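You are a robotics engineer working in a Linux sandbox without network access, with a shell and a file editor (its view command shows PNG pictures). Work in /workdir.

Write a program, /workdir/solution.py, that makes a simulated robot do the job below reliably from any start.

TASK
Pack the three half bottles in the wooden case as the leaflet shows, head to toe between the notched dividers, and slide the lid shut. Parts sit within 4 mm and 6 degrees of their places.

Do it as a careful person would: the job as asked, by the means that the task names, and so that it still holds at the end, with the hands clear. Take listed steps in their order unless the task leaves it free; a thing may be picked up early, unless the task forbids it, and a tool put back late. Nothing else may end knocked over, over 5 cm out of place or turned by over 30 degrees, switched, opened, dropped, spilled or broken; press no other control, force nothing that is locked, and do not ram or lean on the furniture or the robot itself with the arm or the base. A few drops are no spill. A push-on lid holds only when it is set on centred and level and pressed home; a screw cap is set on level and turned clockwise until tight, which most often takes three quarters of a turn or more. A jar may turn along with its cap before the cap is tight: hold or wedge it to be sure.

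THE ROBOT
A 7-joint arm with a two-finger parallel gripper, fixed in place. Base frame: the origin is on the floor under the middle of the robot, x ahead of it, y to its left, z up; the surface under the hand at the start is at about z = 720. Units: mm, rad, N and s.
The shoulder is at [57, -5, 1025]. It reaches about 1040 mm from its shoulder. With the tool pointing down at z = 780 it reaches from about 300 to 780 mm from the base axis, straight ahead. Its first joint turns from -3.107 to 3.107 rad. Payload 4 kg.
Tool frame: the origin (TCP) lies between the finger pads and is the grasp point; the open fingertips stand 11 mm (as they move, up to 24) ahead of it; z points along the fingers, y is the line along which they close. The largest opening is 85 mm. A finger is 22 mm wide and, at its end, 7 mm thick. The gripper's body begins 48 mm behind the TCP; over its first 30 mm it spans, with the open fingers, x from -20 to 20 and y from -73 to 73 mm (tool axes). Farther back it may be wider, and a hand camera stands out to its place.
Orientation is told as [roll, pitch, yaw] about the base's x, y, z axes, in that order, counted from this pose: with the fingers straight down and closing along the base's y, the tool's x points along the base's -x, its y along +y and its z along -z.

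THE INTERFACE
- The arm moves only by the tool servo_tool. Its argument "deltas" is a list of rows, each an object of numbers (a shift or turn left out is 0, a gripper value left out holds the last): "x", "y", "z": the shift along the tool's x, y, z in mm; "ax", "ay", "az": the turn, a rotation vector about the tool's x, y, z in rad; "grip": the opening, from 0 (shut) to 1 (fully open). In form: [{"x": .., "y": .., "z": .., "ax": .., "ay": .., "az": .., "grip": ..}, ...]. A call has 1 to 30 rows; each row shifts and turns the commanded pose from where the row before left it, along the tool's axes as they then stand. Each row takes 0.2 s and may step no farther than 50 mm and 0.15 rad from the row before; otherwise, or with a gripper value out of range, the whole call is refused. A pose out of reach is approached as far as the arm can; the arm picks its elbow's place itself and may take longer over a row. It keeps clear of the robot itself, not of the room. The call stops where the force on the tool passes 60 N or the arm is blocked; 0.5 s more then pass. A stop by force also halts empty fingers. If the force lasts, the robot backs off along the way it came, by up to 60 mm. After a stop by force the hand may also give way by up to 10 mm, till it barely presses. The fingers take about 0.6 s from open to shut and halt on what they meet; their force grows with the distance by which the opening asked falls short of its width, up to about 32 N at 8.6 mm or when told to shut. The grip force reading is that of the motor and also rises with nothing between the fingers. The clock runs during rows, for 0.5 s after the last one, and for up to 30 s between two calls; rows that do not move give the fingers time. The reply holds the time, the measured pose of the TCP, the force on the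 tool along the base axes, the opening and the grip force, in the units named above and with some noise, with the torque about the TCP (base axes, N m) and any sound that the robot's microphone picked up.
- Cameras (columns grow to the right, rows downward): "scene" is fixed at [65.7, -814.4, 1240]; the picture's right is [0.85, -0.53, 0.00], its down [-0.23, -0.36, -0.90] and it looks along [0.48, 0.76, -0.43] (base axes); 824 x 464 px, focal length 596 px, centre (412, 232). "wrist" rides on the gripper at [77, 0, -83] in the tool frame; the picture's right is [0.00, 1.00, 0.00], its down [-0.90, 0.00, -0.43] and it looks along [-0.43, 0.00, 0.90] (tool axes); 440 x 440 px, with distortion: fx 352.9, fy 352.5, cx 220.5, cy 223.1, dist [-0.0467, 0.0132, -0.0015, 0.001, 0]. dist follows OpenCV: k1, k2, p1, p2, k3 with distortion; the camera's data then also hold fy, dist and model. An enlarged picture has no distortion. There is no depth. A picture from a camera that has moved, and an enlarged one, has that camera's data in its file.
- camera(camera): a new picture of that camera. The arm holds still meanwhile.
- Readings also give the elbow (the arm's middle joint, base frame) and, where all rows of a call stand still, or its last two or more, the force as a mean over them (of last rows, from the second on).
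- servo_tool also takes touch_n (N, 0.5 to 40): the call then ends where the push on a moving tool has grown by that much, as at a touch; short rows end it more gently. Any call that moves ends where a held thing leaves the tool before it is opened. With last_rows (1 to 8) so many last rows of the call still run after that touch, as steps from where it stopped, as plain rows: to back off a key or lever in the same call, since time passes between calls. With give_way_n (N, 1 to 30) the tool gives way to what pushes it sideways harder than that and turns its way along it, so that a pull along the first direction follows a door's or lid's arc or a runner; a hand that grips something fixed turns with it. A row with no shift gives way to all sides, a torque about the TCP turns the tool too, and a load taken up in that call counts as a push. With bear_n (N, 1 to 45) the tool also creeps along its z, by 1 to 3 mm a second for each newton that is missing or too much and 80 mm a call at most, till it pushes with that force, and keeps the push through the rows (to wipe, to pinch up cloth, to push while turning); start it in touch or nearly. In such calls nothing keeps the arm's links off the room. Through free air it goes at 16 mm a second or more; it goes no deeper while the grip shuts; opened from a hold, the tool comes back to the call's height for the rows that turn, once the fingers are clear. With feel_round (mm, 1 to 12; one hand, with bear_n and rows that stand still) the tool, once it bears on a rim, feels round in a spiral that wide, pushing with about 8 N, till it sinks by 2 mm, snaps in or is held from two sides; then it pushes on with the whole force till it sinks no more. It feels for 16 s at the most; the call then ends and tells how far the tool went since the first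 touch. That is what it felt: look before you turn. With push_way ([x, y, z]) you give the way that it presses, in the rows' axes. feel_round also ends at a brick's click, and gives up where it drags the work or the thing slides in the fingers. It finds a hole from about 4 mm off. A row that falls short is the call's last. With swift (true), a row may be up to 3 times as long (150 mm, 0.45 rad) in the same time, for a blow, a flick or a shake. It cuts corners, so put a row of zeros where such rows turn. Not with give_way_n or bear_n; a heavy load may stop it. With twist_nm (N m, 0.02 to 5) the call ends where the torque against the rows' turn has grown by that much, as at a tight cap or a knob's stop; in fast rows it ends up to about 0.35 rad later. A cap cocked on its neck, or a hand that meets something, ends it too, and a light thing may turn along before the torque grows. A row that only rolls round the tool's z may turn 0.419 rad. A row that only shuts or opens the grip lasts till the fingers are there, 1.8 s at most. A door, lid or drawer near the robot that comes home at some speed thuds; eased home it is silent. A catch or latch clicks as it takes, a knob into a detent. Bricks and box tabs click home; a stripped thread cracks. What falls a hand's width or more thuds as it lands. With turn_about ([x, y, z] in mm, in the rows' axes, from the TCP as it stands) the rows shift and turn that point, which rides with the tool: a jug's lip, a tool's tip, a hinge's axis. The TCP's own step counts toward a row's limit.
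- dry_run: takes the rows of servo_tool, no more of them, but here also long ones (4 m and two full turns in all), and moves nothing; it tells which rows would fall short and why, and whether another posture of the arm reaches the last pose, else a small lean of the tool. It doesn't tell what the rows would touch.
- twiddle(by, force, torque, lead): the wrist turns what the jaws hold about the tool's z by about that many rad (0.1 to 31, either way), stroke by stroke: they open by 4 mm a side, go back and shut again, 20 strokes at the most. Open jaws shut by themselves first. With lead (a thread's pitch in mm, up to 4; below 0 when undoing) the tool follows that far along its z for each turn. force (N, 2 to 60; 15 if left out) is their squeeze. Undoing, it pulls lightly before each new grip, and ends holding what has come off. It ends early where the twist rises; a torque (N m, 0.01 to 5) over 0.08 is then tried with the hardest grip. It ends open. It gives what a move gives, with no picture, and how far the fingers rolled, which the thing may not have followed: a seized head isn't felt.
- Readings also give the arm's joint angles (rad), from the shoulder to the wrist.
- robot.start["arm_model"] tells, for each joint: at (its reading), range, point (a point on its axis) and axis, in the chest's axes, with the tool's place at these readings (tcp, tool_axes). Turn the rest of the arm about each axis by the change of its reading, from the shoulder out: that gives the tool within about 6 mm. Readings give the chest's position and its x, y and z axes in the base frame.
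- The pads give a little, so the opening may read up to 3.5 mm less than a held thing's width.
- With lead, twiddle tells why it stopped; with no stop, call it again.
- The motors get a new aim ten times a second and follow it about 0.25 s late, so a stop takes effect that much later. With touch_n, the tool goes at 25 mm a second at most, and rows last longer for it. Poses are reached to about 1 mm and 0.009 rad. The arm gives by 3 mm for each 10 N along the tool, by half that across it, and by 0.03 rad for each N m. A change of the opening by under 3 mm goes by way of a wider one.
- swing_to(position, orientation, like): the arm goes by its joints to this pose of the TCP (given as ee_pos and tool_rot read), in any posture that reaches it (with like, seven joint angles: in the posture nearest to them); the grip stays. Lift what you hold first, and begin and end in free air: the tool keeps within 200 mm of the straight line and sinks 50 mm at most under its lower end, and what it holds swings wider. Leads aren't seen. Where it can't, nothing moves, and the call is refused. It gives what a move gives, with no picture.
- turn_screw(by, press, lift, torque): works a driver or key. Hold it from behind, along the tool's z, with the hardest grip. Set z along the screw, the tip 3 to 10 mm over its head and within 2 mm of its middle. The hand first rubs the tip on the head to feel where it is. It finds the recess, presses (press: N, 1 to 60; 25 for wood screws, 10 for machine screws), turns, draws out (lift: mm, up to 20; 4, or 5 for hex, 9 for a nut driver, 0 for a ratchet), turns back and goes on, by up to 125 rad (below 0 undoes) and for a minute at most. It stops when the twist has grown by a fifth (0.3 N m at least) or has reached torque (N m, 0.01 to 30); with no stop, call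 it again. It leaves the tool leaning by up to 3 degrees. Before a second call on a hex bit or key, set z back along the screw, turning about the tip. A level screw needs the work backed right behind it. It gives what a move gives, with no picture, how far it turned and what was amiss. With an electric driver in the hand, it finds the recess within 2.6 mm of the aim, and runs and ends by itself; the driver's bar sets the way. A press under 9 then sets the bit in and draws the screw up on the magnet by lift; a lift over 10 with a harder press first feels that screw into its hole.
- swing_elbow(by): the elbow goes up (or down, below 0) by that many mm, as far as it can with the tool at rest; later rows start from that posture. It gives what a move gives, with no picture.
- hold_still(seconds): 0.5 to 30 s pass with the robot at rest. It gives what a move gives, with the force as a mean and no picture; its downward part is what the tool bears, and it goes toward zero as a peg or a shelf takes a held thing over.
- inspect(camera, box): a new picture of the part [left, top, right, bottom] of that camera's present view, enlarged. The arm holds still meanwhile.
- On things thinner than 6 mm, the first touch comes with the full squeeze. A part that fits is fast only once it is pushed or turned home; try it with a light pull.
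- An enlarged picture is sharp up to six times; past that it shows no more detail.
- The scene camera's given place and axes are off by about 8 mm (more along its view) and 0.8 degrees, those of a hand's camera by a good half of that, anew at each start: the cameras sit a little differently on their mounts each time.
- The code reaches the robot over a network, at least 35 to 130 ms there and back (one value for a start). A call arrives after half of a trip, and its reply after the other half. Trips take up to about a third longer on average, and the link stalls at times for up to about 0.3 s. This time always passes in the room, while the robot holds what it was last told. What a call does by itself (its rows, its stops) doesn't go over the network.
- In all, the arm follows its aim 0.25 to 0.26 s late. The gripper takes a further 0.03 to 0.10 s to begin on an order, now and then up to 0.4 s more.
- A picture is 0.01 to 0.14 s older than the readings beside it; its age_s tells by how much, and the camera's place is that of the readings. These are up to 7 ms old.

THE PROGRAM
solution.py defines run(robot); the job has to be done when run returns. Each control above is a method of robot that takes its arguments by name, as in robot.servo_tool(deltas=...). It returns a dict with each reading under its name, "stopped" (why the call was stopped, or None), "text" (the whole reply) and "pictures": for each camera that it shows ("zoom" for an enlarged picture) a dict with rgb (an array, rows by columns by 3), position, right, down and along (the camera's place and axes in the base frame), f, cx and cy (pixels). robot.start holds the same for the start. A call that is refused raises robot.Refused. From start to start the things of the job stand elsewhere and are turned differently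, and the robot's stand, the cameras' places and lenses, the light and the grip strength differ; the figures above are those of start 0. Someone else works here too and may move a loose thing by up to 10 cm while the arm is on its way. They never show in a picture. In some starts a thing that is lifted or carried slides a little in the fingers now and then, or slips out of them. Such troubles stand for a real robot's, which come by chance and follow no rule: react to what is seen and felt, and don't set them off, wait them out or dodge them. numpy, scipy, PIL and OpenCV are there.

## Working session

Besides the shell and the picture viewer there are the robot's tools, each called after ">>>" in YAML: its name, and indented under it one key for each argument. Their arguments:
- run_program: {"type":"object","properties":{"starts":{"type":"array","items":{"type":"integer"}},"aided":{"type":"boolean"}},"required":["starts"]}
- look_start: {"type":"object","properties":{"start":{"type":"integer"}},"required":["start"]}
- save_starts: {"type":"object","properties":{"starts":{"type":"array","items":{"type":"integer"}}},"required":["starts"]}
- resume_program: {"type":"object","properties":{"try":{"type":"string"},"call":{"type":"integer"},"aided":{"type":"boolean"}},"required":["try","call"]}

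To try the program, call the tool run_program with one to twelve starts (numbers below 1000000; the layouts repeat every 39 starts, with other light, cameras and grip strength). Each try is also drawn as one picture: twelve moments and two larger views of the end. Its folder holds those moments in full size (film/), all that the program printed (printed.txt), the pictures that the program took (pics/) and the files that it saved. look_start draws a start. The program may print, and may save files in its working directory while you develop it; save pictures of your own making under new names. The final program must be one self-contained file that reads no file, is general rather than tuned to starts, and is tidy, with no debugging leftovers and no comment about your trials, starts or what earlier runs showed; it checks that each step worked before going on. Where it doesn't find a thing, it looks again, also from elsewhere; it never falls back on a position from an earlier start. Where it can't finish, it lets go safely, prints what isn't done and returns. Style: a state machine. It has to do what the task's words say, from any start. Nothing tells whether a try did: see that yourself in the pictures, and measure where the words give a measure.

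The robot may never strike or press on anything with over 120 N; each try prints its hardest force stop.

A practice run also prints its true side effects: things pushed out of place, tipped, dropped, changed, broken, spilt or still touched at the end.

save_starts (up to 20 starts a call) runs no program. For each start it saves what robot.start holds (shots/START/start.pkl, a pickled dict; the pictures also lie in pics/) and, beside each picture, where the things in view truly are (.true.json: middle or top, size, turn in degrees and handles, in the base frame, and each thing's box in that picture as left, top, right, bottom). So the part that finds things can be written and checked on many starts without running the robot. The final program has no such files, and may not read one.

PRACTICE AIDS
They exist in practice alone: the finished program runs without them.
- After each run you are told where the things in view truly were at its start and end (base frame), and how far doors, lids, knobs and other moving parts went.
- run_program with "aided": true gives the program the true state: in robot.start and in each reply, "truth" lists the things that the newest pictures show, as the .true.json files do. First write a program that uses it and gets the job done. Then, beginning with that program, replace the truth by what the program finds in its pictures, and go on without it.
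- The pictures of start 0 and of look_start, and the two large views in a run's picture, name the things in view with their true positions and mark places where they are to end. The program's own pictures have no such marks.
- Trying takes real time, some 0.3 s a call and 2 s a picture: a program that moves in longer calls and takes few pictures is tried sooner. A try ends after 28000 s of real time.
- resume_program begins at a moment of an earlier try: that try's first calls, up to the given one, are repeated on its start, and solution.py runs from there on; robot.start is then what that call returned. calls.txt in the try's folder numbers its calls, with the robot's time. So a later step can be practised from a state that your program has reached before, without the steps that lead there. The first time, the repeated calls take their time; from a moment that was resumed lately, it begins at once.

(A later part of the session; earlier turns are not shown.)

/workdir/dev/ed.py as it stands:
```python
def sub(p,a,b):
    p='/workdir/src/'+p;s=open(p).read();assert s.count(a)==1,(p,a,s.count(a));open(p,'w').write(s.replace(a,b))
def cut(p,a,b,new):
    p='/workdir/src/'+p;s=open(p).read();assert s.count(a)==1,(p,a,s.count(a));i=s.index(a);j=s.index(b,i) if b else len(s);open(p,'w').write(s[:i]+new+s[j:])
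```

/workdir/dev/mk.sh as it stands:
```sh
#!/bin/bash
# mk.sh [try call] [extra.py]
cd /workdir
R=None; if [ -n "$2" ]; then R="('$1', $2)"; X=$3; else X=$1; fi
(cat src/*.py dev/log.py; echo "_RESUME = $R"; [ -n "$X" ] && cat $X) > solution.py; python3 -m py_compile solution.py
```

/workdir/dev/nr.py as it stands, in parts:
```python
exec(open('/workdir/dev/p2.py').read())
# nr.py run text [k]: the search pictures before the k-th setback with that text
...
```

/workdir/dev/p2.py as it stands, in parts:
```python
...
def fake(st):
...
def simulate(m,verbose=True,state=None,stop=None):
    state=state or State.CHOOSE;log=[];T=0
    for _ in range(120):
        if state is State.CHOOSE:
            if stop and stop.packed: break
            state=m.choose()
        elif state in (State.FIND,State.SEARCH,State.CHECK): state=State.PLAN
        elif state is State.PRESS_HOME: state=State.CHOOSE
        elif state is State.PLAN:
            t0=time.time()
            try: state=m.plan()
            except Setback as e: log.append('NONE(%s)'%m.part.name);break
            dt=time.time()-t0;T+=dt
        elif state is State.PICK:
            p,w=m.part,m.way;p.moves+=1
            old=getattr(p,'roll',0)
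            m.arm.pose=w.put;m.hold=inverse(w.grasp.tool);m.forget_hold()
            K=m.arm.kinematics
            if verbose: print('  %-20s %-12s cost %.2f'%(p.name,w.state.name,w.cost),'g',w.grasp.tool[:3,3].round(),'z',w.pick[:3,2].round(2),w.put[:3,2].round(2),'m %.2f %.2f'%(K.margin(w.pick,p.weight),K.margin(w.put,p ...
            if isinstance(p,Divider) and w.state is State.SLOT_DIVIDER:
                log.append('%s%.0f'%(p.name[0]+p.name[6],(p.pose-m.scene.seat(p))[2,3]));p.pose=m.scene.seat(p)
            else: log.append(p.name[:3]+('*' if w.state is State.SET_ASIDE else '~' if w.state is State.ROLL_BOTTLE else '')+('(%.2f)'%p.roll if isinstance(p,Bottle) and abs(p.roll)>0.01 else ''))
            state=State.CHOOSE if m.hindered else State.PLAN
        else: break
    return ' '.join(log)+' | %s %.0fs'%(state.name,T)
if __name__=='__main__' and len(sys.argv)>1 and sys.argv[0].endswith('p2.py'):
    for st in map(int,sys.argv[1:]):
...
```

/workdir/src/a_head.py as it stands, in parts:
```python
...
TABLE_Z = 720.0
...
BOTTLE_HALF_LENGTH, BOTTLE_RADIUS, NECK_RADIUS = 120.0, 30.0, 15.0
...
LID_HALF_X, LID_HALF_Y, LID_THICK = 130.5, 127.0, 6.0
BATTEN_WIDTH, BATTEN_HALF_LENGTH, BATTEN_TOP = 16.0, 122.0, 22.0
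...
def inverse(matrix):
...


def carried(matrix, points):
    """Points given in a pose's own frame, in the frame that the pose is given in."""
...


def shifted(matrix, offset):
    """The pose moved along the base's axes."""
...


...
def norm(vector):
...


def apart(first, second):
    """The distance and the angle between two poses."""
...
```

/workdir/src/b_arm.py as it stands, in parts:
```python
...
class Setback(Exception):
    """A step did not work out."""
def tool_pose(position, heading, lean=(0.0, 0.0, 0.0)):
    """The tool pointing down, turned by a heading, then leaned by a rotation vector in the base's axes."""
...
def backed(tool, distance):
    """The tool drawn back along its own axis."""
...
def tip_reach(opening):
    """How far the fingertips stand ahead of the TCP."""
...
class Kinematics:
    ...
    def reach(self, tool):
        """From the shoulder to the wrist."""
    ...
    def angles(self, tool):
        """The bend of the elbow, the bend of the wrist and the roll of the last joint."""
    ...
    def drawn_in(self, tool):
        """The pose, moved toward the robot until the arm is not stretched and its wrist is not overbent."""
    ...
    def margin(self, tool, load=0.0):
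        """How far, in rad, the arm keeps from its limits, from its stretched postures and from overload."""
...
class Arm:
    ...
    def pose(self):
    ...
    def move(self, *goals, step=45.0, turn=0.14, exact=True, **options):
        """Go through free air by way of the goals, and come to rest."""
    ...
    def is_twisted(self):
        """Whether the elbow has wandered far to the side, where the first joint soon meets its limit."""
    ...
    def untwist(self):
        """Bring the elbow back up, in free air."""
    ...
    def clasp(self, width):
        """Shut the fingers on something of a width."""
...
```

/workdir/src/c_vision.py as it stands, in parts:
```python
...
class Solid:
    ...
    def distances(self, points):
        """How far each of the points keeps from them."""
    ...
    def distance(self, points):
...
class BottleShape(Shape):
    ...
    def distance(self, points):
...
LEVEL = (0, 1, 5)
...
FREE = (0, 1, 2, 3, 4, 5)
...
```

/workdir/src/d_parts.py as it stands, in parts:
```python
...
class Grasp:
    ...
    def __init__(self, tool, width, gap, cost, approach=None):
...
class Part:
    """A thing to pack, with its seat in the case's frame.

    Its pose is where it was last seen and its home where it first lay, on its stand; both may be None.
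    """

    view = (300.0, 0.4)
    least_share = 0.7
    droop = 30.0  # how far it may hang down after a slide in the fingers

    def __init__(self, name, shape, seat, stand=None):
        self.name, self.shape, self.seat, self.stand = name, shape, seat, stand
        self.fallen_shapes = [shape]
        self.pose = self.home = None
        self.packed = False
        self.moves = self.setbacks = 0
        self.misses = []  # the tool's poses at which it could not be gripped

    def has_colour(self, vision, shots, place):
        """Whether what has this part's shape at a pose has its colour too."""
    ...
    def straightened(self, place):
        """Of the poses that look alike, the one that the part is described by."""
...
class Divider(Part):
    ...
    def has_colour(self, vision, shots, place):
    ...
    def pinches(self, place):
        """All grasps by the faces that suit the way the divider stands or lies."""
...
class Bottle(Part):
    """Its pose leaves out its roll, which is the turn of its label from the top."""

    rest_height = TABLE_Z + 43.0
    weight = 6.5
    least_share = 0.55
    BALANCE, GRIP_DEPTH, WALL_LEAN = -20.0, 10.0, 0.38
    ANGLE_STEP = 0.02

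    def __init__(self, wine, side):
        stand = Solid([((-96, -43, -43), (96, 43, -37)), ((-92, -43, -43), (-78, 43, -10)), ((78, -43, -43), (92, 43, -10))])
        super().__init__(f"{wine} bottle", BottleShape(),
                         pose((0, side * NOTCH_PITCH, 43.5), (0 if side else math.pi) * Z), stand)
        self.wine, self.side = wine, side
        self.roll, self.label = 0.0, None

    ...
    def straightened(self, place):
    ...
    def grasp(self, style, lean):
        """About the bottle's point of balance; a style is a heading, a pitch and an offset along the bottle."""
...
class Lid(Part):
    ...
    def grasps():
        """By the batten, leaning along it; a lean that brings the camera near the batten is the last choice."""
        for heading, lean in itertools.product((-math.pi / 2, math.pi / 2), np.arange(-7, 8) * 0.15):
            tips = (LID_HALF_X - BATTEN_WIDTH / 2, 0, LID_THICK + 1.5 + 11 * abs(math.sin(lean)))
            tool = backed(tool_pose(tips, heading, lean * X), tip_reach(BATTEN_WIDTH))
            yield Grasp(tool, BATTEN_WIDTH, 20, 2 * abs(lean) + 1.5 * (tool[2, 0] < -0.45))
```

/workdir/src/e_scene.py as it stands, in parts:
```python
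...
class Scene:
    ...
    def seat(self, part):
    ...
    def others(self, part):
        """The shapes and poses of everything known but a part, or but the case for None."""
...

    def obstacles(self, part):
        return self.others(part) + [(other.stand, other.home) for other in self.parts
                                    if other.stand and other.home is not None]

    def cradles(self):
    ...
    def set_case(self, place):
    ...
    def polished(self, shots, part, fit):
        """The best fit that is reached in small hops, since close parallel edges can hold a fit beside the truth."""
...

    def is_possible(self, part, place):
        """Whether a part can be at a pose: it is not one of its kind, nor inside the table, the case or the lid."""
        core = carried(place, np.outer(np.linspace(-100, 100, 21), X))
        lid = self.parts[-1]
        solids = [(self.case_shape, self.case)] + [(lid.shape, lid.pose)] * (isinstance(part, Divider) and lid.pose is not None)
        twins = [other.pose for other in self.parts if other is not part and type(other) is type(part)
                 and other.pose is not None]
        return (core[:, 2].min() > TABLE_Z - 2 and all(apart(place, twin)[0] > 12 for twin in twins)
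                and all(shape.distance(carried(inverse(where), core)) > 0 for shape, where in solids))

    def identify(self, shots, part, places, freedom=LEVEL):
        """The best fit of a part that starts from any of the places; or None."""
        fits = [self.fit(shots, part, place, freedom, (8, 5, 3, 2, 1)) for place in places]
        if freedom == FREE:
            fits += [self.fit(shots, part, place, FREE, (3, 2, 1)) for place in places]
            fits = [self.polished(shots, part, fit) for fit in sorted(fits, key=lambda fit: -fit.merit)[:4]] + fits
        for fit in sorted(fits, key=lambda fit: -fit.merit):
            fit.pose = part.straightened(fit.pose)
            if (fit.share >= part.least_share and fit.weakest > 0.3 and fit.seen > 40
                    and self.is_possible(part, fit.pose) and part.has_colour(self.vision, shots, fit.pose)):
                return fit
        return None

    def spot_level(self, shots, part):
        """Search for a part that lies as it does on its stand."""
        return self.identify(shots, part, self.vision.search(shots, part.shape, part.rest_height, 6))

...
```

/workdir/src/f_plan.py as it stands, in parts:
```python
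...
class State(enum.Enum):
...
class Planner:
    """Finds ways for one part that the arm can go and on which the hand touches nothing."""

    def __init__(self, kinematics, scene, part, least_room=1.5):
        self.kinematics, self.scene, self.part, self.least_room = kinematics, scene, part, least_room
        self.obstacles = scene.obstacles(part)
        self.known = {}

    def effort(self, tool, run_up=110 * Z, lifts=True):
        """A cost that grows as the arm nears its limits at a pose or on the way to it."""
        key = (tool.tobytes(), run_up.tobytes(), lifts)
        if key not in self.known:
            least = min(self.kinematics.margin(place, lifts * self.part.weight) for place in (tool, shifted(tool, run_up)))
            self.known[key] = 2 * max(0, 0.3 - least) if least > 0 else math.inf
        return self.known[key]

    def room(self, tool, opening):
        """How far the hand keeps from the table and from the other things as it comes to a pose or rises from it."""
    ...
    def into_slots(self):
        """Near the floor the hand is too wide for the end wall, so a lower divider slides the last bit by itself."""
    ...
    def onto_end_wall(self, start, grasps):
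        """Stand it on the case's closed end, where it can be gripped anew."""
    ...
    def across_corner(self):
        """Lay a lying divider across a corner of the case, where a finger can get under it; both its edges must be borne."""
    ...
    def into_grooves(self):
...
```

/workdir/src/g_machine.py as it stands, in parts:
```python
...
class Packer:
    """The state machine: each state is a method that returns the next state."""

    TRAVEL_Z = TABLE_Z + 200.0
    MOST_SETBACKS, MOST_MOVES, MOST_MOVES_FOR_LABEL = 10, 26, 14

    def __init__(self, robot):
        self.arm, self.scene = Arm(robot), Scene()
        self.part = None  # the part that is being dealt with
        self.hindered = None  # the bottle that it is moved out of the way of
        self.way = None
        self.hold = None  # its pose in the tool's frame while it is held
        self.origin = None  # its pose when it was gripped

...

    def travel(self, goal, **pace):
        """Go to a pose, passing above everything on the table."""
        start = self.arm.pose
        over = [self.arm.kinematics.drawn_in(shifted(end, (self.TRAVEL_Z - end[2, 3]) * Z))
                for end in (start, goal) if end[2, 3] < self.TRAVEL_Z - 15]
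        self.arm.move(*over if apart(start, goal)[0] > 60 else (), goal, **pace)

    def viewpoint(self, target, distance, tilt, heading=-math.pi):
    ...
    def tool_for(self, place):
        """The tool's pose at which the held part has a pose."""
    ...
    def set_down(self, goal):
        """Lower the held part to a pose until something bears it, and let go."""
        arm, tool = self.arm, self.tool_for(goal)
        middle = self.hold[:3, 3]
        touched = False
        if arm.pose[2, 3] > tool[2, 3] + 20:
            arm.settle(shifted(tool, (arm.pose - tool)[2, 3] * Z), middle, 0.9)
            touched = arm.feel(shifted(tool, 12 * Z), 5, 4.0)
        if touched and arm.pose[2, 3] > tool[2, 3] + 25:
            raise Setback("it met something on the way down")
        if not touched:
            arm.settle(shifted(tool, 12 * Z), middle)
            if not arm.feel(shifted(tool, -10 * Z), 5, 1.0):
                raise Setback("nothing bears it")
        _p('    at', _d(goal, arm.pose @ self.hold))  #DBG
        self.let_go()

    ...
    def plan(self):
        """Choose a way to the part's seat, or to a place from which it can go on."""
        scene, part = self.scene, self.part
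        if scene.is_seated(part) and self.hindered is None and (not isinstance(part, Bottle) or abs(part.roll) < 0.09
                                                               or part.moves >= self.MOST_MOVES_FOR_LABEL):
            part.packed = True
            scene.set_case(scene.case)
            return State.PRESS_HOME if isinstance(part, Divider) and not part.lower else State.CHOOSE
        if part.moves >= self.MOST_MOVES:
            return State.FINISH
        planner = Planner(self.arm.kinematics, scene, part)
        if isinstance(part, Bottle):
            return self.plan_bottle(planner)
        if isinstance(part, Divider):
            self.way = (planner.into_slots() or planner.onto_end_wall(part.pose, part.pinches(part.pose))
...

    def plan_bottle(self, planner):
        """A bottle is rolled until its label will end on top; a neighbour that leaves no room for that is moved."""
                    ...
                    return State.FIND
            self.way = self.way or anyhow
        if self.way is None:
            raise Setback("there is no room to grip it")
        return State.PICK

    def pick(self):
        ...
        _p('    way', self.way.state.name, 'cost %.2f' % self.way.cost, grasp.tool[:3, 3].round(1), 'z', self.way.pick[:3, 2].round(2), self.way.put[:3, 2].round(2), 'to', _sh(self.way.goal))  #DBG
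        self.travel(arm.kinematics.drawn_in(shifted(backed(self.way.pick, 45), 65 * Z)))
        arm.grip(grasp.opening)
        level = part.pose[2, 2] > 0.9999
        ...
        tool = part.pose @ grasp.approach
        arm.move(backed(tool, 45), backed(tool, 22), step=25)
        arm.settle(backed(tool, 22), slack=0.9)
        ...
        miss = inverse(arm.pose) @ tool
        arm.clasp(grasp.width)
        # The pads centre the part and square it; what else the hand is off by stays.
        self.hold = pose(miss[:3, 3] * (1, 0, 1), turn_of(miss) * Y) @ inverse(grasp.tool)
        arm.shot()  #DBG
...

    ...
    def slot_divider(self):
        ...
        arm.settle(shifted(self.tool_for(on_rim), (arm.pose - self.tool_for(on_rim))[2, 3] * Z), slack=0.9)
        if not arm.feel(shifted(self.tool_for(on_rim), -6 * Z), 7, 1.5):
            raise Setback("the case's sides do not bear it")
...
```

```bash
cd /workdir && python3 - <<'E'
exec(open('/workdir/dev/ed.py').read())
# ---- what is possible
sub('d_parts.py','''    droop = 30.0  # how far it may hang down after a slide in the fingers
''','''    droop = 30.0  # how far it may hang down after a slide in the fingers
    core, core_radius = np.outer(np.linspace(-100, 100, 21), X), 0.0  # nothing else can come nearer to these points
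''')
sub('d_parts.py','''    least_share = 0.55
''','''    least_share = 0.55
    core, core_radius = np.outer(np.linspace(-95, 15, 12), X), BOTTLE_RADIUS - 6
''')
cut('e_scene.py','''    def is_possible''','''    def spot_level''','''    def is_possible(self, part, place):
        """Whether a part can be at a pose: it is not one of its kind, nor inside the table, a stand, the case or the lid."""
        core, lid = carried(place, part.core), self.parts[-1]
        solids = [(self.case_shape, self.case)] + [(lid.shape, lid.pose)] * (isinstance(part, Divider) and lid.pose is not None)
        twins = [other.pose for other in self.parts if other is not part and type(other) is type(part)
                 and other.pose is not None]
        in_stand = sum(shape.distances(carried(inverse(where), core)) == 0 for shape, where in self.stands())
        return (core[:, 2].min() > TABLE_Z + part.core_radius - 2 and np.mean(in_stand) < 0.4
                and all(apart(place, twin)[0] > 12 for twin in twins)
                and all(shape.distance(carried(inverse(where), core)) > part.core_radius for shape, where in solids))

    def identify(self, shots, part, places, freedom=LEVEL):
        """The best fit of a part that starts from any of the places; or None."""
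        fits = [self.fit(shots, part, place, freedom, (8, 5, 3, 2, 1)) for place in places]
        if freedom != LEVEL:
            fits += [self.fit(shots, part, place, freedom, (3, 2, 1)) for place in places]
        if freedom == FREE:
            fits = [self.polished(shots, part, fit) for fit in sorted(fits, key=lambda fit: -fit.merit)[:4]] + fits
        for fit in sorted(fits, key=lambda fit: -fit.merit):
            fit.pose = part.straightened(fit.pose)
            if (fit.share >= part.least_share and fit.weakest > 0.3 and fit.seen > 40
                    and self.is_possible(part, fit.pose) and part.has_colour(self.vision, shots, fit.pose)):
                return fit
        return None

''')
sub('e_scene.py','''    def obstacles(self, part):
        return self.others(part) + [(other.stand, other.home) for other in self.parts
                                    if other.stand and other.home is not None]
''','''    def stands(self):
        return [(part.stand, part.home) for part in self.parts if part.stand and part.home is not None]
''')
sub('f_plan.py','self.obstacles = scene.obstacles(part)','self.obstacles = scene.others(part) + scene.stands()')
# ---- machine
sub('g_machine.py','''        """Go to a pose, passing above everything on the table."""
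        start = self.arm.pose
        over = [self.arm.kinematics.drawn_in(shifted(end, (self.TRAVEL_Z - end[2, 3]) * Z))
                for end in (start, goal) if end[2, 3] < self.TRAVEL_Z - 15]
        self.arm.move(*over if apart(start, goal)[0] > 60 else (), goal, **pace)
''','''        """Take the empty hand to a pose, with the elbow up."""
        if self.arm.is_twisted():
            self.fly(self.NEUTRAL, exact=False)
            self.arm.untwist()
        self.fly(goal, exact)

    def fly(self, goal, exact):
        """Go to a pose, passing above everything on the table."""
        start = self.arm.pose
        over = [self.arm.kinematics.drawn_in(shifted(end, (self.TRAVEL_Z - end[2, 3]) * Z))
                for end in (start, goal) if end[2, 3] < self.TRAVEL_Z - 15]
        self.arm.move(*over if apart(start, goal)[0] > 60 else (), goal, exact=exact)
''')
sub('g_machine.py','def travel(self, goal, **pace):','def travel(self, goal, exact=True):')
sub('g_machine.py','''    TRAVEL_Z = TABLE_Z + 200.0
''','''    TRAVEL_Z = TABLE_Z + 200.0
    NEUTRAL = tool_pose((450, 0, TABLE_Z + 330), -math.pi)
''')
sub('g_machine.py','shifted(tool, -10 * Z), 5, 1.0','shifted(tool, -22 * Z), 5, 1.0')
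sub('g_machine.py','shifted(self.tool_for(on_rim), -6 * Z), 7, 1.5','shifted(self.tool_for(on_rim), -12 * Z), 7, 1.5')
cut('g_machine.py','''        planner = Planner(self.arm.kinematics, scene, part)
        if isinstance(part, Bottle):''','''    def plan_bottle''','''        choose_way = {Divider: self.plan_divider, Bottle: self.plan_bottle, Lid: self.plan_lid}[type(part)]
        for least_room in (1.5, 0.3):
            state = choose_way(Planner(self.arm.kinematics, scene, part, least_room))
            if state:
                return state
        raise Setback("there is no room to grip it")

    def plan_divider(self, planner):
        """A fallen divider goes across a corner of the case, from there onto its end wall, and then into its slots."""
        part = self.part
        self.way = planner.into_slots() or planner.onto_end_wall(part.pose, part.pinches(part.pose)) or planner.across_corner()
        return self.way and State.PICK

    def plan_lid(self, planner):
        self.way = planner.into_grooves()
        return self.way and State.PICK

''')
sub('g_machine.py','''            self.way = self.way or anyhow
        if self.way is None:
            raise Setback("there is no room to grip it")
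        return State.PICK
''','''            self.way = self.way or anyhow
        return self.way and State.PICK
''')
sub('g_machine.py','''        self.travel(arm.kinematics.drawn_in(shifted(backed(self.way.pick, 45), 65 * Z)))
''','''        part.misses.append(self.way.pick)
        self.travel(arm.kinematics.drawn_in(shifted(backed(self.way.pick, 45), 65 * Z)))
''')
sub('g_machine.py','arm.move(backed(tool, 45), backed(tool, 22), step=25)','arm.move(backed(tool, 45), backed(tool, 22), step=10, touch_n=8)')
sub('g_machine.py','''        arm.clasp(grasp.width)
''','''        arm.clasp(grasp.width)
        part.misses.pop()
''')
E
grep -n "obstacles" src/*.py dev/*.py | cut -c1-150; python3 dev/p2.py 0 2 5 10 12 26 29 19 2>&1 | tail -12
```

```text
src/f_plan.py:43:        self.obstacles = scene.others(part) + scene.stands()
src/f_plan.py:68:                   *(shape.distance(carried(inverse(place), points)) for shape, place in self.obstacles))
0 ld12 lp0 ros red~(0.10) red~(0.20) red~(0.30) red~(0.40) red whi ud0 up0 lid | FINISH 52s
2 ld12 lp0 ros whi*(0.20) red~(0.20) red~(0.40) red~(0.60) red~(0.80) red~(1.00) red whi ud0 up0 lid | FINISH 42s
5 ld12 lp0 ros whi* red~(0.30) red~(0.60) red~(0.90) red whi ud0 up0 lid | FINISH 38s
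10 ld12 lp0 ros whi*(0.40) red~(0.30) red~(0.60) red~(0.90) red~(1.10) red whi ud0 up0 lid | FINISH 36s
12 ld12 lp0 ros red~(0.10) red~(0.20) red whi ud0 up0 lid | FINISH 53s
26 ld12 lp0 ros whi* red~(0.45) red whi ud0 up0 lid | FINISH 43s
29 ld12 lp0 ros red~(0.10) red~(0.20) red~(0.30) red~(0.40) red whi ud0 up0 NONE(lid) | PLAN 64s
19 ld12 lp0 ros whi*(0.20) red~(0.20) red~(0.40) red~(0.60) red~(0.80) red~(1.00) red whi ud0 up0 lid | FINISH 34s
```

```bash
cd /workdir && cat > /tmp/l.py <<'E'
exec(open('/workdir/dev/p2.py').read().replace("if __name__=='__main__' and len","if 0 and len"))
for st in map(int,sys.argv[1:]):
    m=fake(st);sc=m.scene
    for p in sc.parts[:-1]: p.packed=True
    sc.set_case(sc.case);lid=sc.parts[-1];P=Planner(m.arm.kinematics,sc,lid);seat=sc.seat(lid);K=m.arm.kinematics
    w=P.into_grooves()
    print(st,sc.case[:2,3].round(),w and (round(w.cost,2),w.pick[:3,2].round(2),w.grasp.tool[2,0].round(2)))
    if len(sys.argv)<4:
      for g in lid.grasps():
        pick,put=lid.pose@g.tool,seat@g.tool
        ms=[K.margin(t,2) for t in (pick,shifted(pick,110*Z),put,shifted(put,275*seat[:3,0]+40*Z))]
        print('  cost %.2f'%g.cost,pick[:3,2].round(2),put[:3,2].round(2),'camz %.2f'%g.tool[2,0],np.round(ms,2),'room %.1f %.1f'%(P.room(pick,g.opening),P.room(put,g.release)))
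E
python3 /tmp/l.py 29; python3 /tmp/l.py $(seq 0 38)
```

```text
29 [555.  13.] None
  cost 3.60 [-0.87 -0.   -0.5 ] [-0.03  0.87 -0.5 ] camz -0.87 [-0.43 -0.52  0.61  0.14] room 15.3 0.0
  cost 3.30 [-0.78 -0.   -0.62] [-0.03  0.78 -0.62] camz -0.78 [-0.34 -0.44  0.62  0.06] room 34.3 0.0
  cost 3.00 [-0.68 -0.   -0.73] [-0.02  0.68 -0.73] camz -0.68 [-0.25 -0.36  0.56 -0.01] room 35.5 8.1
  cost 2.70 [-0.56 -0.   -0.83] [-0.02  0.56 -0.83] camz -0.56 [-0.25 -0.27  0.51 -0.08] room 35.7 8.2
  cost 0.90 [-0.43 -0.   -0.9 ] [-0.02  0.43 -0.9 ] camz -0.43 [-0.25 -0.25  0.47 -0.14] room 35.8 8.2
  cost 0.60 [-0.3  -0.   -0.96] [-0.01  0.3  -0.96] camz -0.30 [-0.25 -0.25  0.43 -0.19] room 35.9 8.2
  cost 0.30 [-0.15 -0.   -0.99] [-0.01  0.15 -0.99] camz -0.15 [-0.25 -0.25  0.41 -0.23] room 35.9 8.2
  cost 0.00 [-0. -0. -1.] [-0.  0. -1.] camz -0.00 [ 0.33  0.11  0.4  -0.27] room 35.9 8.2
  cost 0.30 [ 0.15  0.   -0.99] [ 0.01 -0.15 -0.99] camz 0.15 [ 0.63  0.5   0.41 -0.23] room 35.9 8.2
  cost 0.60 [ 0.3   0.   -0.96] [ 0.01 -0.3  -0.96] camz 0.30 [ 0.61  0.74  0.43 -0.19] room 35.9 8.2
  cost 0.90 [ 0.43  0.   -0.9 ] [ 0.02 -0.43 -0.9 ] camz 0.43 [ 0.44  0.65  0.25 -0.19] room 35.8 8.2
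  cost 1.20 [ 0.56  0.   -0.83] [ 0.02 -0.56 -0.83] camz 0.56 [ 0.36  0.51  0.1  -0.31] room 35.7 8.2
  cost 1.50 [ 0.68  0.   -0.73] [ 0.02 -0.68 -0.73] camz 0.68 [ 0.39  0.47 -0.01 -0.38] room 35.5 8.1
  cost 1.80 [ 0.78  0.   -0.62] [ 0.03 -0.78 -0.62] camz 0.78 [ 0.22  0.51 -0.09 -0.43] room 35.4 8.1
  cost 2.10 [ 0.87  0.   -0.5 ] [ 0.03 -0.87 -0.5 ] camz 0.87 [-0.    0.25 -0.16 -0.46] room 35.2 8.1
  cost 2.10 [-0.87 -0.   -0.5 ] [-0.03  0.87 -0.5 ] camz 0.87 [-0.43 -0.52 -0.16 -0.46] room 35.2 8.1
  cost 1.80 [-0.78 -0.   -0.62] [-0.03  0.78 -0.62] camz 0.78 [-0.34 -0.44 -0.09 -0.43] room 35.4 8.1
  cost 1.50 [-0.68 -0.   -0.73] [-0.02  0.68 -0.73] camz 0.68 [-0.25 -0.36 -0.01 -0.39] room 35.5 8.1
  cost 1.20 [-0.56 -0.   -0.83] [-0.02  0.56 -0.83] camz 0.56 [-0.25 -0.27  0.1  -0.31] room 35.7 8.2
  cost 0.90 [-0.43 -0.   -0.9 ] [-0.02  0.43 -0.9 ] camz 0.43 [-0.25 -0.25  0.25 -0.19] room 35.8 8.2
  cost 0.60 [-0.3  -0.   -0.96] [-0.01  0.3  -0.96] camz 0.30 [-0.25 -0.25  0.43 -0.19] room 35.9 8.2
  cost 0.30 [-0.15 -0.   -0.99] [-0.01  0.15 -0.99] camz 0.15 [-0.25 -0.25  0.41 -0.23] room 35.9 8.2
  cost 0.00 [ 0.  0. -1.] [ 0. -0. -1.] camz -0.00 [ 0.17  0.11  0.4  -0.27] room 35.9 8.2
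  cost 0.30 [ 0.15  0.   -0.99] [ 0.01 -0.15 -0.99] camz -0.15 [ 0.27  0.24  0.41 -0.23] room 35.9 8.2
  cost 0.60 [ 0.3   0.   -0.96] [ 0.01 -0.3  -0.96] camz -0.30 [ 0.45  0.37  0.43 -0.19] room 35.9 8.2
  cost 0.90 [ 0.43  0.   -0.9 ] [ 0.02 -0.43 -0.9 ] camz -0.43 [ 0.44  0.57  0.47 -0.14] room 35.8 8.2
  cost 2.70 [ 0.56  0.   -0.83] [ 0.02 -0.56 -0.83] camz -0.56 [ 0.36  0.51  0.51 -0.08] room 35.7 8.2
  cost 3.00 [ 0.68  0.   -0.73] [ 0.02 -0.68 -0.73] camz -0.68 [ 0.39  0.47  0.56 -0.01] room 35.5 8.1
  cost 3.30 [ 0.78  0.   -0.62] [ 0.03 -0.78 -0.62] camz -0.78 [0.51 0.51 0.63 0.07] room 34.3 0.0
  cost 3.60 [ 0.87  0.   -0.5 ] [ 0.03 -0.87 -0.5 ] camz -0.87 [0.67 0.64 0.61 0.14] room 15.3 0.0
0 [565.   5.] (np.float64(3.28), array([ 0.56,  0.  , -0.83]), np.float64(-0.56))
1 [589.  56.] (np.float64(0.0), array([-0., -0., -1.]), np.float64(-0.0))
2 [685.  51.] (np.float64(0.6), array([ 0.3 ,  0.  , -0.96]), np.float64(0.3))
3 [555.  -2.] (np.float64(0.88), array([ 0.15,  0.  , -0.99]), np.float64(0.15))
4 [612.  96.] (np.float64(0.08), array([-0., -0., -1.]), np.float64(-0.0))
5 [613.   8.] (np.float64(1.22), array([ 0.3 ,  0.  , -0.96]), np.float64(0.3))
6 [559.  54.] (np.float64(0.3), array([ 0.15,  0.  , -0.99]), np.float64(0.15))
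7 [551.   5.] (np.float64(0.3), array([ 0.15,  0.  , -0.99]), np.float64(0.15))
8 [687.  -6.] (np.float64(1.01), array([ 0.3 ,  0.  , -0.96]), np.float64(0.3))
9 [541.  -7.] (np.float64(0.3), array([ 0.15,  0.  , -0.99]), np.float64(0.15))
10 [622. 152.] (np.float64(0.0), array([-0., -0., -1.]), np.float64(-0.0))
11 [609.   2.] (np.float64(0.73), array([ 0.3 ,  0.  , -0.96]), np.float64(0.3))
12 [517.  62.] (np.float64(0.0), array([-0., -0., -1.]), np.float64(-0.0))
13 [627.  -4.] (np.float64(0.6), array([ 0.3 ,  0.  , -0.96]), np.float64(0.3))
14 [539.  52.] (np.float64(0.0), array([-0., -0., -1.]), np.float64(-0.0))
15 [597. 101.] (np.float64(0.09), array([-0., -0., -1.]), np.float64(-0.0))
16 [510.  48.] (np.float64(0.0), array([-0., -0., -1.]), np.float64(-0.0))
17 [624. -60.] (np.float64(0.83), array([ 0.3 ,  0.  , -0.96]), np.float64(0.3))
18 [598.   3.] (np.float64(1.01), array([ 0.3 ,  0.  , -0.96]), np.float64(0.3))
19 [643.  45.] (np.float64(0.6), array([ 0.3 ,  0.  , -0.96]), np.float64(0.3))
20 [635. 147.] (np.float64(0.0), array([-0., -0., -1.]), np.float64(-0.0))
21 [555.  96.] (np.float64(0.0), array([-0., -0., -1.]), np.float64(-0.0))
22 [551. 153.] (np.float64(0.0), array([-0., -0., -1.]), np.float64(-0.0))
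23 [614.  -2.] (np.float64(0.6), array([ 0.3 ,  0.  , -0.96]), np.float64(0.3))
24 [628. 103.] (np.float64(0.11), array([-0., -0., -1.]), np.float64(-0.0))
25 [576.  97.] (np.float64(0.13), array([-0., -0., -1.]), np.float64(-0.0))
26 [544. 108.] (np.float64(0.75), array([-0.15, -0.  , -0.99]), np.float64(-0.15))
27 [585. 152.] (np.float64(0.0), array([-0., -0., -1.]), np.float64(-0.0))
28 [660.   4.] (np.float64(0.93), array([ 0.3 ,  0.  , -0.96]), np.float64(0.3))
29 [555.  13.] None
30 [622.  -5.] (np.float64(0.61), array([ 0.3 ,  0.  , -0.96]), np.float64(0.3))
31 [609.   6.] (np.float64(0.66), array([ 0.3 ,  0.  , -0.96]), np.float64(0.3))
32 [663.  10.] (np.float64(1.07), array([ 0.3 ,  0.  , -0.96]), np.float64(0.3))
33 [644.  96.] (np.float64(0.04), array([-0., -0., -1.]), np.float64(-0.0))
34 [518.  -6.] (np.float64(0.3), array([ 0.15,  0.  , -0.99]), np.float64(0.15))
35 [573.  43.] (np.float64(0.3), array([ 0.15,  0.  , -0.99]), np.float64(0.15))
36 [565. 154.] (np.float64(0.0), array([-0., -0., -1.]), np.float64(-0.0))
37 [575. 152.] (np.float64(0.0), array([-0., -0., -1.]), np.float64(-0.0))
38 [594. 116.] (np.float64(0.03), array([-0., -0., -1.]), np.float64(-0.0))
```

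```bash
cd /workdir && cat > /tmp/l2.py <<'E'
exec(open('/workdir/dev/p2.py').read().replace("if __name__=='__main__' and len","if 0 and len"))
for st in (29,0):
    m=fake(st);sc=m.scene
    for p in sc.parts[:-1]: p.packed=True
    sc.set_case(sc.case);lid=sc.parts[-1];P=Planner(m.arm.kinematics,sc,lid);seat=sc.seat(lid);K=m.arm.kinematics
    print(st,K.shoulder,K.limits)
    for heading in (-math.pi/2,math.pi/2):
      for lean in np.r_[-0.9:-0.4:0.05,0.45:0.95:0.05]:
        tips = (LID_HALF_X - BATTEN_WIDTH / 2, 0, LID_THICK + 1.5 + 11 * abs(math.sin(lean)))
        g = backed(tool_pose(tips, heading, lean * X), tip_reach(BATTEN_WIDTH))
        pick,put=lid.pose@g,seat@g
        if K.margin(pick,2)<0: continue
        up=shifted(put,275*seat[:3,0]+8*Z)
        print('  %.2f %.2f'%(heading,lean),'camz %.2f'%g[2,0],up[:3,3].round(),np.round(K.angles(up),2),'r %.0f'%norm(K.reach(up)[:2]),'m %.2f %.2f'%(K.margin(up),K.margin(shifted(up,32*Z))),'room %.1f'%P.room(put,21))
E
python3 /tmp/l2.py; ls runs | grep -E "start(29|68|0|39|78)$"; grep -A12 "== SLIDE_LID" runs/018_start78/dbg.txt | cut -c1-210; grep -A8 "== SLIDE_LID\|lid" runs/017_start68/dbg.txt | tail -30 | cut -c1-210
```

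```text
29 [  62.59904   -4.6125  1024.8    ] [3.05433 2.19911 3.05433 2.53073 3.05433 2.04204 3.05433]
  -1.57 0.45 camz 0.43 [152.   9. 845.] [ 2.68  0.63 -2.96] r 171 m -0.30 -0.19 room 8.2
  -1.57 0.50 camz 0.48 [152.  11. 845.] [ 2.65  0.67 -3.  ] r 184 m -0.34 -0.24 room 8.2
  -1.57 0.55 camz 0.52 [152.  12. 845.] [ 2.63  0.7  -3.03] r 196 m -0.37 -0.28 room 8.2
  -1.57 0.60 camz 0.56 [152.  13. 845.] [ 2.6   0.73 -3.05] r 209 m -0.40 -0.31 room 8.2
  -1.57 0.65 camz 0.61 [152.  14. 845.] [ 2.57  0.76 -3.07] r 221 m -0.42 -0.34 room 8.1
  -1.57 0.70 camz 0.64 [152.  14. 844.] [ 2.54  0.79 -3.09] r 233 m -0.43 -0.36 room 8.1
  -1.57 0.75 camz 0.68 [152.  15. 844.] [ 2.51  0.83 -3.1 ] r 245 m -0.45 -0.38 room 8.1
  -1.57 0.80 camz 0.72 [152.  16. 844.] [ 2.48  0.86 -3.11] r 256 m -0.46 -0.40 room 8.1
  -1.57 0.85 camz 0.75 [152.  17. 843.] [ 2.45  0.89 -3.12] r 267 m -0.47 -0.42 room 8.1
  -1.57 0.90 camz 0.78 [152.  18. 843.] [ 2.42  0.93 -3.13] r 277 m -0.48 -0.43 room 8.1
  1.57 0.45 camz -0.43 [152.   9. 845.] [2.68 0.63 0.18] r 171 m -0.20 -0.14 room 8.2
  1.57 0.50 camz -0.48 [152.  11. 845.] [2.65 0.67 0.14] r 184 m -0.17 -0.12 room 8.2
  1.57 0.55 camz -0.52 [152.  12. 845.] [2.63 0.7  0.11] r 196 m -0.15 -0.10 room 8.2
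  1.57 0.60 camz -0.56 [152.  13. 845.] [2.6  0.73 0.09] r 209 m -0.12 -0.08 room 8.2
  1.57 0.65 camz -0.61 [152.  14. 845.] [2.57 0.76 0.07] r 221 m -0.09 -0.05 room 8.1
  1.57 0.70 camz -0.64 [152.  14. 844.] [2.54 0.79 0.05] r 233 m -0.06 -0.03 room 8.1
  1.57 0.75 camz -0.68 [152.  15. 844.] [2.51 0.83 0.04] r 245 m -0.03 -0.01 room 8.1
  1.57 0.80 camz -0.72 [152.  16. 844.] [2.48 0.86 0.03] r 256 m -0.00 0.02 room 5.9
  1.57 0.85 camz -0.75 [152.  17. 843.] [2.45 0.89 0.02] r 267 m 0.03 0.04 room 0.0
  1.57 0.90 camz -0.78 [152.  18. 843.] [2.42 0.93 0.01] r 277 m 0.06 0.07 room 0.0
0 [  57.09908   -4.61142 1024.7    ] [3.05433 2.19911 3.05433 2.53073 3.05433 2.04204 3.05433]
  -1.57 0.45 camz 0.43 [163.  30. 845.] [ 2.59  0.69 -2.93] r 202 m -0.27 -0.19 room 8.2
  -1.57 0.50 camz 0.48 [163.  31. 845.] [ 2.56  0.72 -2.96] r 214 m -0.31 -0.23 room 8.2
  -1.57 0.55 camz 0.52 [163.  32. 845.] [ 2.53  0.76 -2.99] r 227 m -0.34 -0.26 room 8.2
  -1.57 0.60 camz 0.56 [163.  33. 845.] [ 2.5   0.79 -3.01] r 240 m -0.36 -0.29 room 8.2
  -1.57 0.65 camz 0.61 [163.  34. 845.] [ 2.48  0.83 -3.03] r 252 m -0.38 -0.32 room 8.1
  -1.57 0.70 camz 0.64 [163.  35. 844.] [ 2.45  0.87 -3.05] r 264 m -0.39 -0.34 room 8.1
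  -1.57 0.75 camz 0.68 [163.  36. 844.] [ 2.42  0.9  -3.06] r 275 m -0.41 -0.36 room 8.1
  -1.57 0.80 camz 0.72 [163.  36. 844.] [ 2.39  0.94 -3.08] r 286 m -0.42 -0.37 room 8.1
  -1.57 0.85 camz 0.75 [163.  37. 843.] [ 2.36  0.97 -3.09] r 297 m -0.43 -0.39 room 8.1
  -1.57 0.90 camz 0.78 [163.  38. 843.] [ 2.33  1.01 -3.09] r 307 m -0.44 -0.40 room 8.1
  1.57 0.45 camz -0.43 [163.  30. 845.] [2.59 0.69 0.21] r 202 m -0.11 -0.06 room 8.2
  1.57 0.50 camz -0.48 [163.  31. 845.] [2.56 0.72 0.18] r 214 m -0.08 -0.04 room 8.2
  1.57 0.55 camz -0.52 [163.  32. 845.] [2.53 0.76 0.15] r 227 m -0.05 -0.01 room 8.2
  1.57 0.60 camz -0.56 [163.  33. 845.] [2.5  0.79 0.13] r 240 m -0.02 0.01 room 8.2
  1.57 0.65 camz -0.61 [163.  34. 845.] [2.48 0.83 0.11] r 252 m 0.01 0.04 room 8.1
  1.57 0.70 camz -0.64 [163.  35. 844.] [2.45 0.87 0.09] r 264 m 0.03 0.06 room 8.1
  1.57 0.75 camz -0.68 [163.  36. 844.] [2.42 0.9  0.08] r 275 m 0.06 0.09 room 8.1
  1.57 0.80 camz -0.72 [163.  36. 844.] [2.39 0.94 0.07] r 286 m 0.09 0.11 room 5.9
  1.57 0.85 camz -0.75 [163.  37. 843.] [2.36 0.97 0.06] r 297 m 0.12 0.14 room 0.0
  1.57 0.90 camz -0.78 [163.  38. 843.] [2.33 1.01 0.05] r 307 m 0.15 0.16 room 0.0
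004_start0
005_start0
007_start0
016_start0
017_start39
017_start68
018_start78
019_start39
019_start68
020_start0
== SLIDE_LID lid call 352 t 759.3 real 834 cpu 54
      send 353 t 766.0 [ 334.1 -145.8  879.6] [-0.025, -0.896, 2.871] F [-0.4, 0.5, -2.4] T [0.17, -0.07, 0.03] w 16.0 38.1 q [-0.3  0.9  0.3  1.5 -0.   1.7  0.2] 
      send 354 t 771.0 [163.2  39.2 884.4] [0.0, -0.899, -1.613] F [-0.1, 0.0, -2.1] T [0.05, 0.19, 0.0] w 16.0 37.0 q [ 0.9  0.6 -0.3  2.3  0.4  1.2 -0.1] 
      send 355 t 773.7 [164.7  40.  846.4] [0.0, -0.899, -1.613] F [-0.2, -0.3, -2.2] T [0.04, 0.16, -0.02] w 16.0 38.0 q [ 1.   0.7 -0.3  2.3  0.4  1.1 -0.2] 
      settle 0 [ 8.4  0.6 -0.8] [ 2. -0.  2.]
      send 356 t 774.6 [173.7  41.6 844.9] [0.0, -0.897, -1.613] F [0.6, 0.1, -2.9] T [0.0, 0.15, -0.02] w 16.0 38.1 q [ 1.   0.7 -0.3  2.3  0.5  1.1 -0.1] 
      settle 1 [-0.6 -1.1  0.7] [-0.  0.  2.]
      send 357 t 775.4 [172.7  40.6 845.7] [0.0, -0.897, -1.613] F [-0.8, -0.2, -2.0] T [0.06, 0.22, -0.01] w 16.0 38.1 q [ 1.   0.7 -0.3  2.3  0.5  1.1 -0.1] 
      settle 2 [ 0.4 -0.1 -0.1] [-0.  0.  2.]
      send 358 t 777.4 [177.8  40.6 844.7] [0.0, -0.899, -1.614] F [-0.5, -0.1, -1.4] T [0.05, 0.17, -0.08] w 16.0 37.6 q [ 0.9  0.7 -0.3  2.3  0.5  1.1 -0.1] stopped in row 7: the force on the tool changed by 
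      send 359 t 778.7 [173.   40.3 845.7] [0.0, -0.897, -1.613] F [0.9, -0.7, -2.4] T [0.03, 0.18, 0.0] w 16.0 37.6 q [ 1.   0.7 -0.3  2.3  0.5  1.1 -0.1] 
      settle 0 [ 0.1  0.2 -1.6] [-0.  0.  2.]
      send 360 t 779.5 [172.9  39.9 844.3] [0.0, -0.899, -1.611] F [-0.5, 0.2, -1.5] T [0.05, 0.18, 0.01] w 16.0 37.9 q [ 1.   0.7 -0.3  2.3  0.5  1.1 -0.1] 
    fit lid [ 617.1 -312.5  746. ] yaw -89.88 tilt [0. 0.] share 1.00/98 wk 0.93 d [ 0.2 -0.2  0. ] [0.  0.  0.1]
      send 350 t 745.1 [ 589.5 -434.9  791.9] [-0.002, -0.752, 0.005] F [0.5, 0.2, -0.2] T [0.02, 0.04, 0.04] w 35.7 0.1 q [-1.2  1.  -0.5  1.5 -0.7  0.3 -1.5] 
      settle 0 [-0.9 -0.1 -0.1] [ 1.  2. -2.]
      send 351 t 746.0 [ 587.8 -435.2  792.1] [-0.002, -0.752, 0.003] F [-0.9, -0.4, 1.0] T [0.0, 0.0, -0.01] w 35.7 0.1 q [-1.2  1.  -0.5  1.5 -0.7  0.3 -1.5] 
      settle 1 [ 0.8  0.2 -0.3] [ 1.  2. -0.]
      send 352 t 748.6 [ 601.4 -434.7  777.9] [0.0, -0.752, 0.005] F [0.3, 0.0, 0.0] T [0.02, 0.01, -0.01] w 35.7 0.1 q [-1.2  1.1 -0.5  1.5 -0.7  0.3 -1.5] 
      settle 0 [-0.5 -0.3  0.8] [-0.  2. -4.]
      send 353 t 750.0 [ 601.4 -434.8  778.2] [-0.002, -0.752, 0.003] F [-0.1, -0.2, 0.8] T [0.09, 0.06, -0.05] w 15.8 23.8 q [-1.2  1.1 -0.5  1.5 -0.7  0.3 -1.5] 
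      picture, call 354
== CARRY lid call 354 t 750.0 real 861 cpu 45
      send 355 t 752.2 [ 601.4 -434.4  804. ] [-0.002, -0.749, 0.005] F [-0.1, -0.1, -2.2] T [-0.2, -0.02, -0.05] w 15.8 23.7 q [-1.2  1.  -0.5  1.5 -0.7  0.4 -1.5] 
      send 356 t 754.7 [ 601.5 -435.   887.1] [0.009, -0.752, -0.005] F [-0.3, 0.2, -2.4] T [-0.21, 0.01, 0.0] w 15.8 23.6 q [-1.1  0.9 -0.4  1.4 -0.7  0.5 -1.6] 
      picture, call 357
== SLIDE_LID lid call 357 t 754.7 real 868 cpu 45
      send 358 t 761.5 [ 333.  -168.2  885.2] [0.0, -0.745, 2.836] F [0.1, 0.8, -1.6] T [0.2, -0.12, 0.0] w 15.8 23.5 q [-0.8  0.9 -0.7  1.5  0.4  1.7 -0.3] 
      send 359 t 766.7 [152.5  16.2 882.6] [0.001, -0.754, -1.541] F [-0.1, 0.9, -2.6] T [0.03, 0.23, -0.01] w 15.8 23.7 q [ 0.4  0.8 -1.2  2.5  0.6  1.3 -0.6] 
      send 360 t 767.8 [153.2  15.8 875.7] [0.001, -0.754, -1.541] F [-0.3, 0.9, -2.6] T [0.02, 0.18, 0.02] w 15.8 23.6 q [ 0.4  0.8 -1.2  2.5  0.6  1.3 -0.6] 
      settle 0 [  8.2   1.3 -29. ] [2. 1. 3.]
      send 361 t 769.2 [161.6  17.3 846.7] [0.001, -0.754, -1.541] F [0.2, -0.7, -2.1] T [0.04, 0.16, 0.02] w 15.8 23.6 q [ 0.5  0.9 -1.1  2.5  0.7  1.2 -0.7] 
      settle 1 [-0.2 -0.2 -0. ] [2. 1. 3.]
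      send 362 t 771.3 [166.9  17.5 846.4] [0.002, -0.754, -1.543] F [-0.6, 0.1, -2.3] T [0.03, 0.23, -0.06] w 15.8 23.3 q [ 0.4  0.9 -1.1  2.5  0.7  1.3 -0.7] stopped in row 8: the force on the tool changed by
      send 363 t 772.6 [161.6  15.9 847.2] [0.002, -0.754, -1.541] F [-0.5, -0.4, -2.7] T [0.03, 0.21, 0.01] w 15.8 24.0 q [ 0.5  0.9 -1.1  2.5  0.7  1.2 -0.7] 
--
== CHECK lid call 380 t 813.5 real 939 cpu 45
      send 381 t 815.0 [426.3  90.9 904.6] [0.005, -0.759, -1.548] F [1.0, -0.3, -0.4] T [0.01, 0.01, -0.04] w 85.2 0.0 q [ 0.2  0.8 -0.9  1.7  0.9  1.7  0.2] 
      send 382 t 820.6 [ 499.8   12.1 1015.9] [-0.002, 0.347, -3.138] F [-0.4, -0.9, 0.5] T [-0.01, -0.02, -0.03] w 85.2 0.0 q [-0.8  0.2 -1.   1.9  0.3  0.8 -0.3] 
      picture, call 383
    fit case [555.8  13.4 720.3] yaw -178.10 tilt [0. 0.] share 0.96/221 wk 0.94 d [-0.1  0.1  0. ] [ 0.  0. -0.]
    fit lid [550.6  13.2 803.7] yaw -178.10 tilt [0. 0.] share 0.44/209 wk 0.63 d [-0.3 -0.   0. ] [0. 0. 0.]
== CHOOSE lid call 383 t 820.6 real 945 cpu 45
```

```bash
cd /workdir && python3 - <<'E'
exec(open('/workdir/dev/ed.py').read())
sub('d_parts.py','np.arange(-7, 8) * 0.15):','np.arange(-20, 21) * 0.05):')
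sub('f_plan.py','''    def __init__(self, kinematics, scene, part, least_room=1.5):
        self.kinematics, self.scene, self.part, self.least_room = kinematics, scene, part, least_room
''','''    def __init__(self, kinematics, scene, part, tight=False):
        self.kinematics, self.scene, self.part = kinematics, scene, part
        self.least_room, self.least_margin = (0.3, -0.04) if tight else (1.5, 0.0)
''')
sub('f_plan.py','if least > 0 else math.inf','if least > self.least_margin else math.inf')
sub('g_machine.py','''        for least_room in (1.5, 0.3):
            state = choose_way(Planner(self.arm.kinematics, scene, part, least_room))''','''        for tight in (False, True):
            state = choose_way(Planner(self.arm.kinematics, scene, part, tight))''')
E
python3 /tmp/l.py 29 0 5 8 26 | cut -c1-100; (python3 dev/p2.py $(seq 0 2 38) > /tmp/pa.txt & python3 dev/p2.py $(seq 1 2 38) > /tmp/pb.txt; wait) & sleep 560; cat /tmp/pa.txt /tmp/pb.txt | sort -n
```

```text
29 [555.  13.] (np.float64(3.66), array([ 0.72,  0.  , -0.7 ]), np.float64(-0.72))
0 [565.   5.] (np.float64(3.28), array([ 0.56,  0.  , -0.83]), np.float64(-0.56))
5 [613.   8.] (np.float64(1.11), array([ 0.34,  0.  , -0.94]), np.float64(0.34))
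8 [687.  -6.] (np.float64(0.77), array([ 0.34,  0.  , -0.94]), np.float64(0.34))
26 [544. 108.] (np.float64(0.61), array([-0.1, -0. , -1. ]), np.float64(-0.1))
0 ld12 lp0 ros red~(0.10) red~(0.20) red~(0.30) red~(0.40) red whi ud0 up0 lid | FINISH 59s
1 ld12 lp0 ros whi* red~(0.60) red whi ud0 up0 lid | FINISH 48s
2 ld12 lp0 ros whi*(0.20) red~(0.20) red~(0.40) red~(0.60) red~(0.80) red~(1.00) red whi ud0 up0 lid | FINISH 32s
3 ld12 lp0 ros whi* red~(0.60) red whi ud0 up0 lid | FINISH 37s
4 ld12 lp0 ros whi*(0.20) red~(0.30) red~(0.60) red~(0.90) red whi ud0 up0 lid | FINISH 31s
5 ld12 lp0 ros whi* red~(0.30) red~(0.60) red~(0.90) red whi ud0 up0 lid | FINISH 31s
6 ld12 lp0 ros whi* red~(0.45) red~(0.90) red whi ud0 up0 lid | FINISH 31s
7 ld12 lp0 ros red~(0.10) red~(0.20) red~(0.30) red~(0.40) red whi ud0 up0 lid | FINISH 63s
8 ld12 lp0 ros whi* red~(0.45) red~(0.90) red whi ud0 up0 lid | FINISH 28s
9 ld12 lp0 ros red~(0.10) red~(0.20) red~(0.30) red~(0.40) red whi ud0 up0 lid | FINISH 75s
10 ld12 lp0 ros whi*(0.40) red~(0.30) red~(0.60) red~(0.90) red~(1.10) red whi ud0 up0 lid | FINISH 32s
11 ld12 lp0 ros whi* red~(0.60) red whi ud0 up0 lid | FINISH 39s
12 ld12 lp0 ros red~(0.10) red~(0.20) red whi ud0 up0 lid | FINISH 57s
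13 ld12 lp0 ros whi* red~(0.60) red whi ud0 up0 lid | FINISH 41s
14 ld12 lp0 ros whi* red~(0.60) red whi ud0 up0 lid | FINISH 46s
15 ld12 lp0 ros whi*(0.20) red~(0.30) red~(0.60) red~(0.90) red whi ud0 up0 lid | FINISH 34s
16 ld12 lp0 ros whi* red~(0.60) red whi ud0 up0 lid | FINISH 40s
17 ld12 lp0 ros whi* red~(0.60) red whi ud0 up0 lid | FINISH 44s
18 ld12 lp0 ros whi* red~(0.30) red~(0.60) red~(0.90) red whi ud0 up0 lid | FINISH 43s
19 ld12 lp0 ros whi*(0.20) red~(0.20) red~(0.40) red~(0.60) red~(0.80) red~(1.00) red whi ud0 up0 lid | FINISH 39s
20 ld12 lp0 ros whi*(0.40) red~(0.30) red~(0.60) red~(0.90) red whi ud0 up0 lid | FINISH 33s
21 ld12 lp0 ros whi* red~(0.45) red~(0.85) red whi ud0 up0 lid | FINISH 39s
22 ld12 lp0 ros whi*(0.20) red~(0.45) red~(0.90) red whi ud0 up0 lid | FINISH 37s
23 ld12 lp0 ros whi* red~(0.60) red whi ud0 up0 lid | FINISH 42s
24 ld12 lp0 ros whi*(0.20) red~(0.30) red~(0.60) red~(0.90) red whi ud0 up0 lid | FINISH 35s
26 ld12 lp0 ros whi* red~(0.45) red whi ud0 up0 lid | FINISH 36s
```

```bash
cd /workdir && sleep 200; cat /tmp/pa.txt /tmp/pb.txt | sort -n | tail -13; dev/mk.sh
```

```text
26 ld12 lp0 ros whi* red~(0.45) red whi ud0 up0 lid | FINISH 36s
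27 ld12 lp0 ros whi*(0.20) red~(0.45) red~(0.90) red whi ud0 up0 lid | FINISH 44s
28 ld12 lp0 ros whi* red~(0.45) red~(0.90) red whi ud0 up0 lid | FINISH 41s
29 ld12 lp0 ros red~(0.10) red~(0.20) red~(0.30) red~(0.40) red whi ud0 up0 lid | FINISH 57s
30 ld12 lp0 ros whi* red~(0.60) red whi ud0 up0 lid | FINISH 39s
31 ld12 lp0 ros whi* red~(0.60) red whi ud0 up0 lid | FINISH 46s
32 ld12 lp0 ros whi* red~(0.30) red~(0.60) red~(0.90) red whi ud0 up0 lid | FINISH 40s
33 ld12 lp0 ros whi*(0.20) red~(0.30) red~(0.60) red~(0.90) red whi ud0 up0 lid | FINISH 38s
34 ld12 lp0 ros red~(0.10) red~(0.20) red~(0.30) red~(0.40) red whi ud0 up0 lid | FINISH 82s
35 ld12 lp0 ros whi* red~(0.45) red~(0.90) red whi ud0 up0 lid | FINISH 41s
36 ld12 lp0 ros whi*(0.20) red~(0.45) red~(0.90) red whi ud0 up0 lid | FINISH 39s
37 ld12 lp0 ros whi*(0.40) red~(0.30) red~(0.60) red~(0.90) red whi ud0 up0 lid | FINISH 42s
38 ld12 lp0 ros whi*(0.20) red~(0.30) red~(0.60) red~(0.90) red whi ud0 up0 lid | FINISH 42s
```

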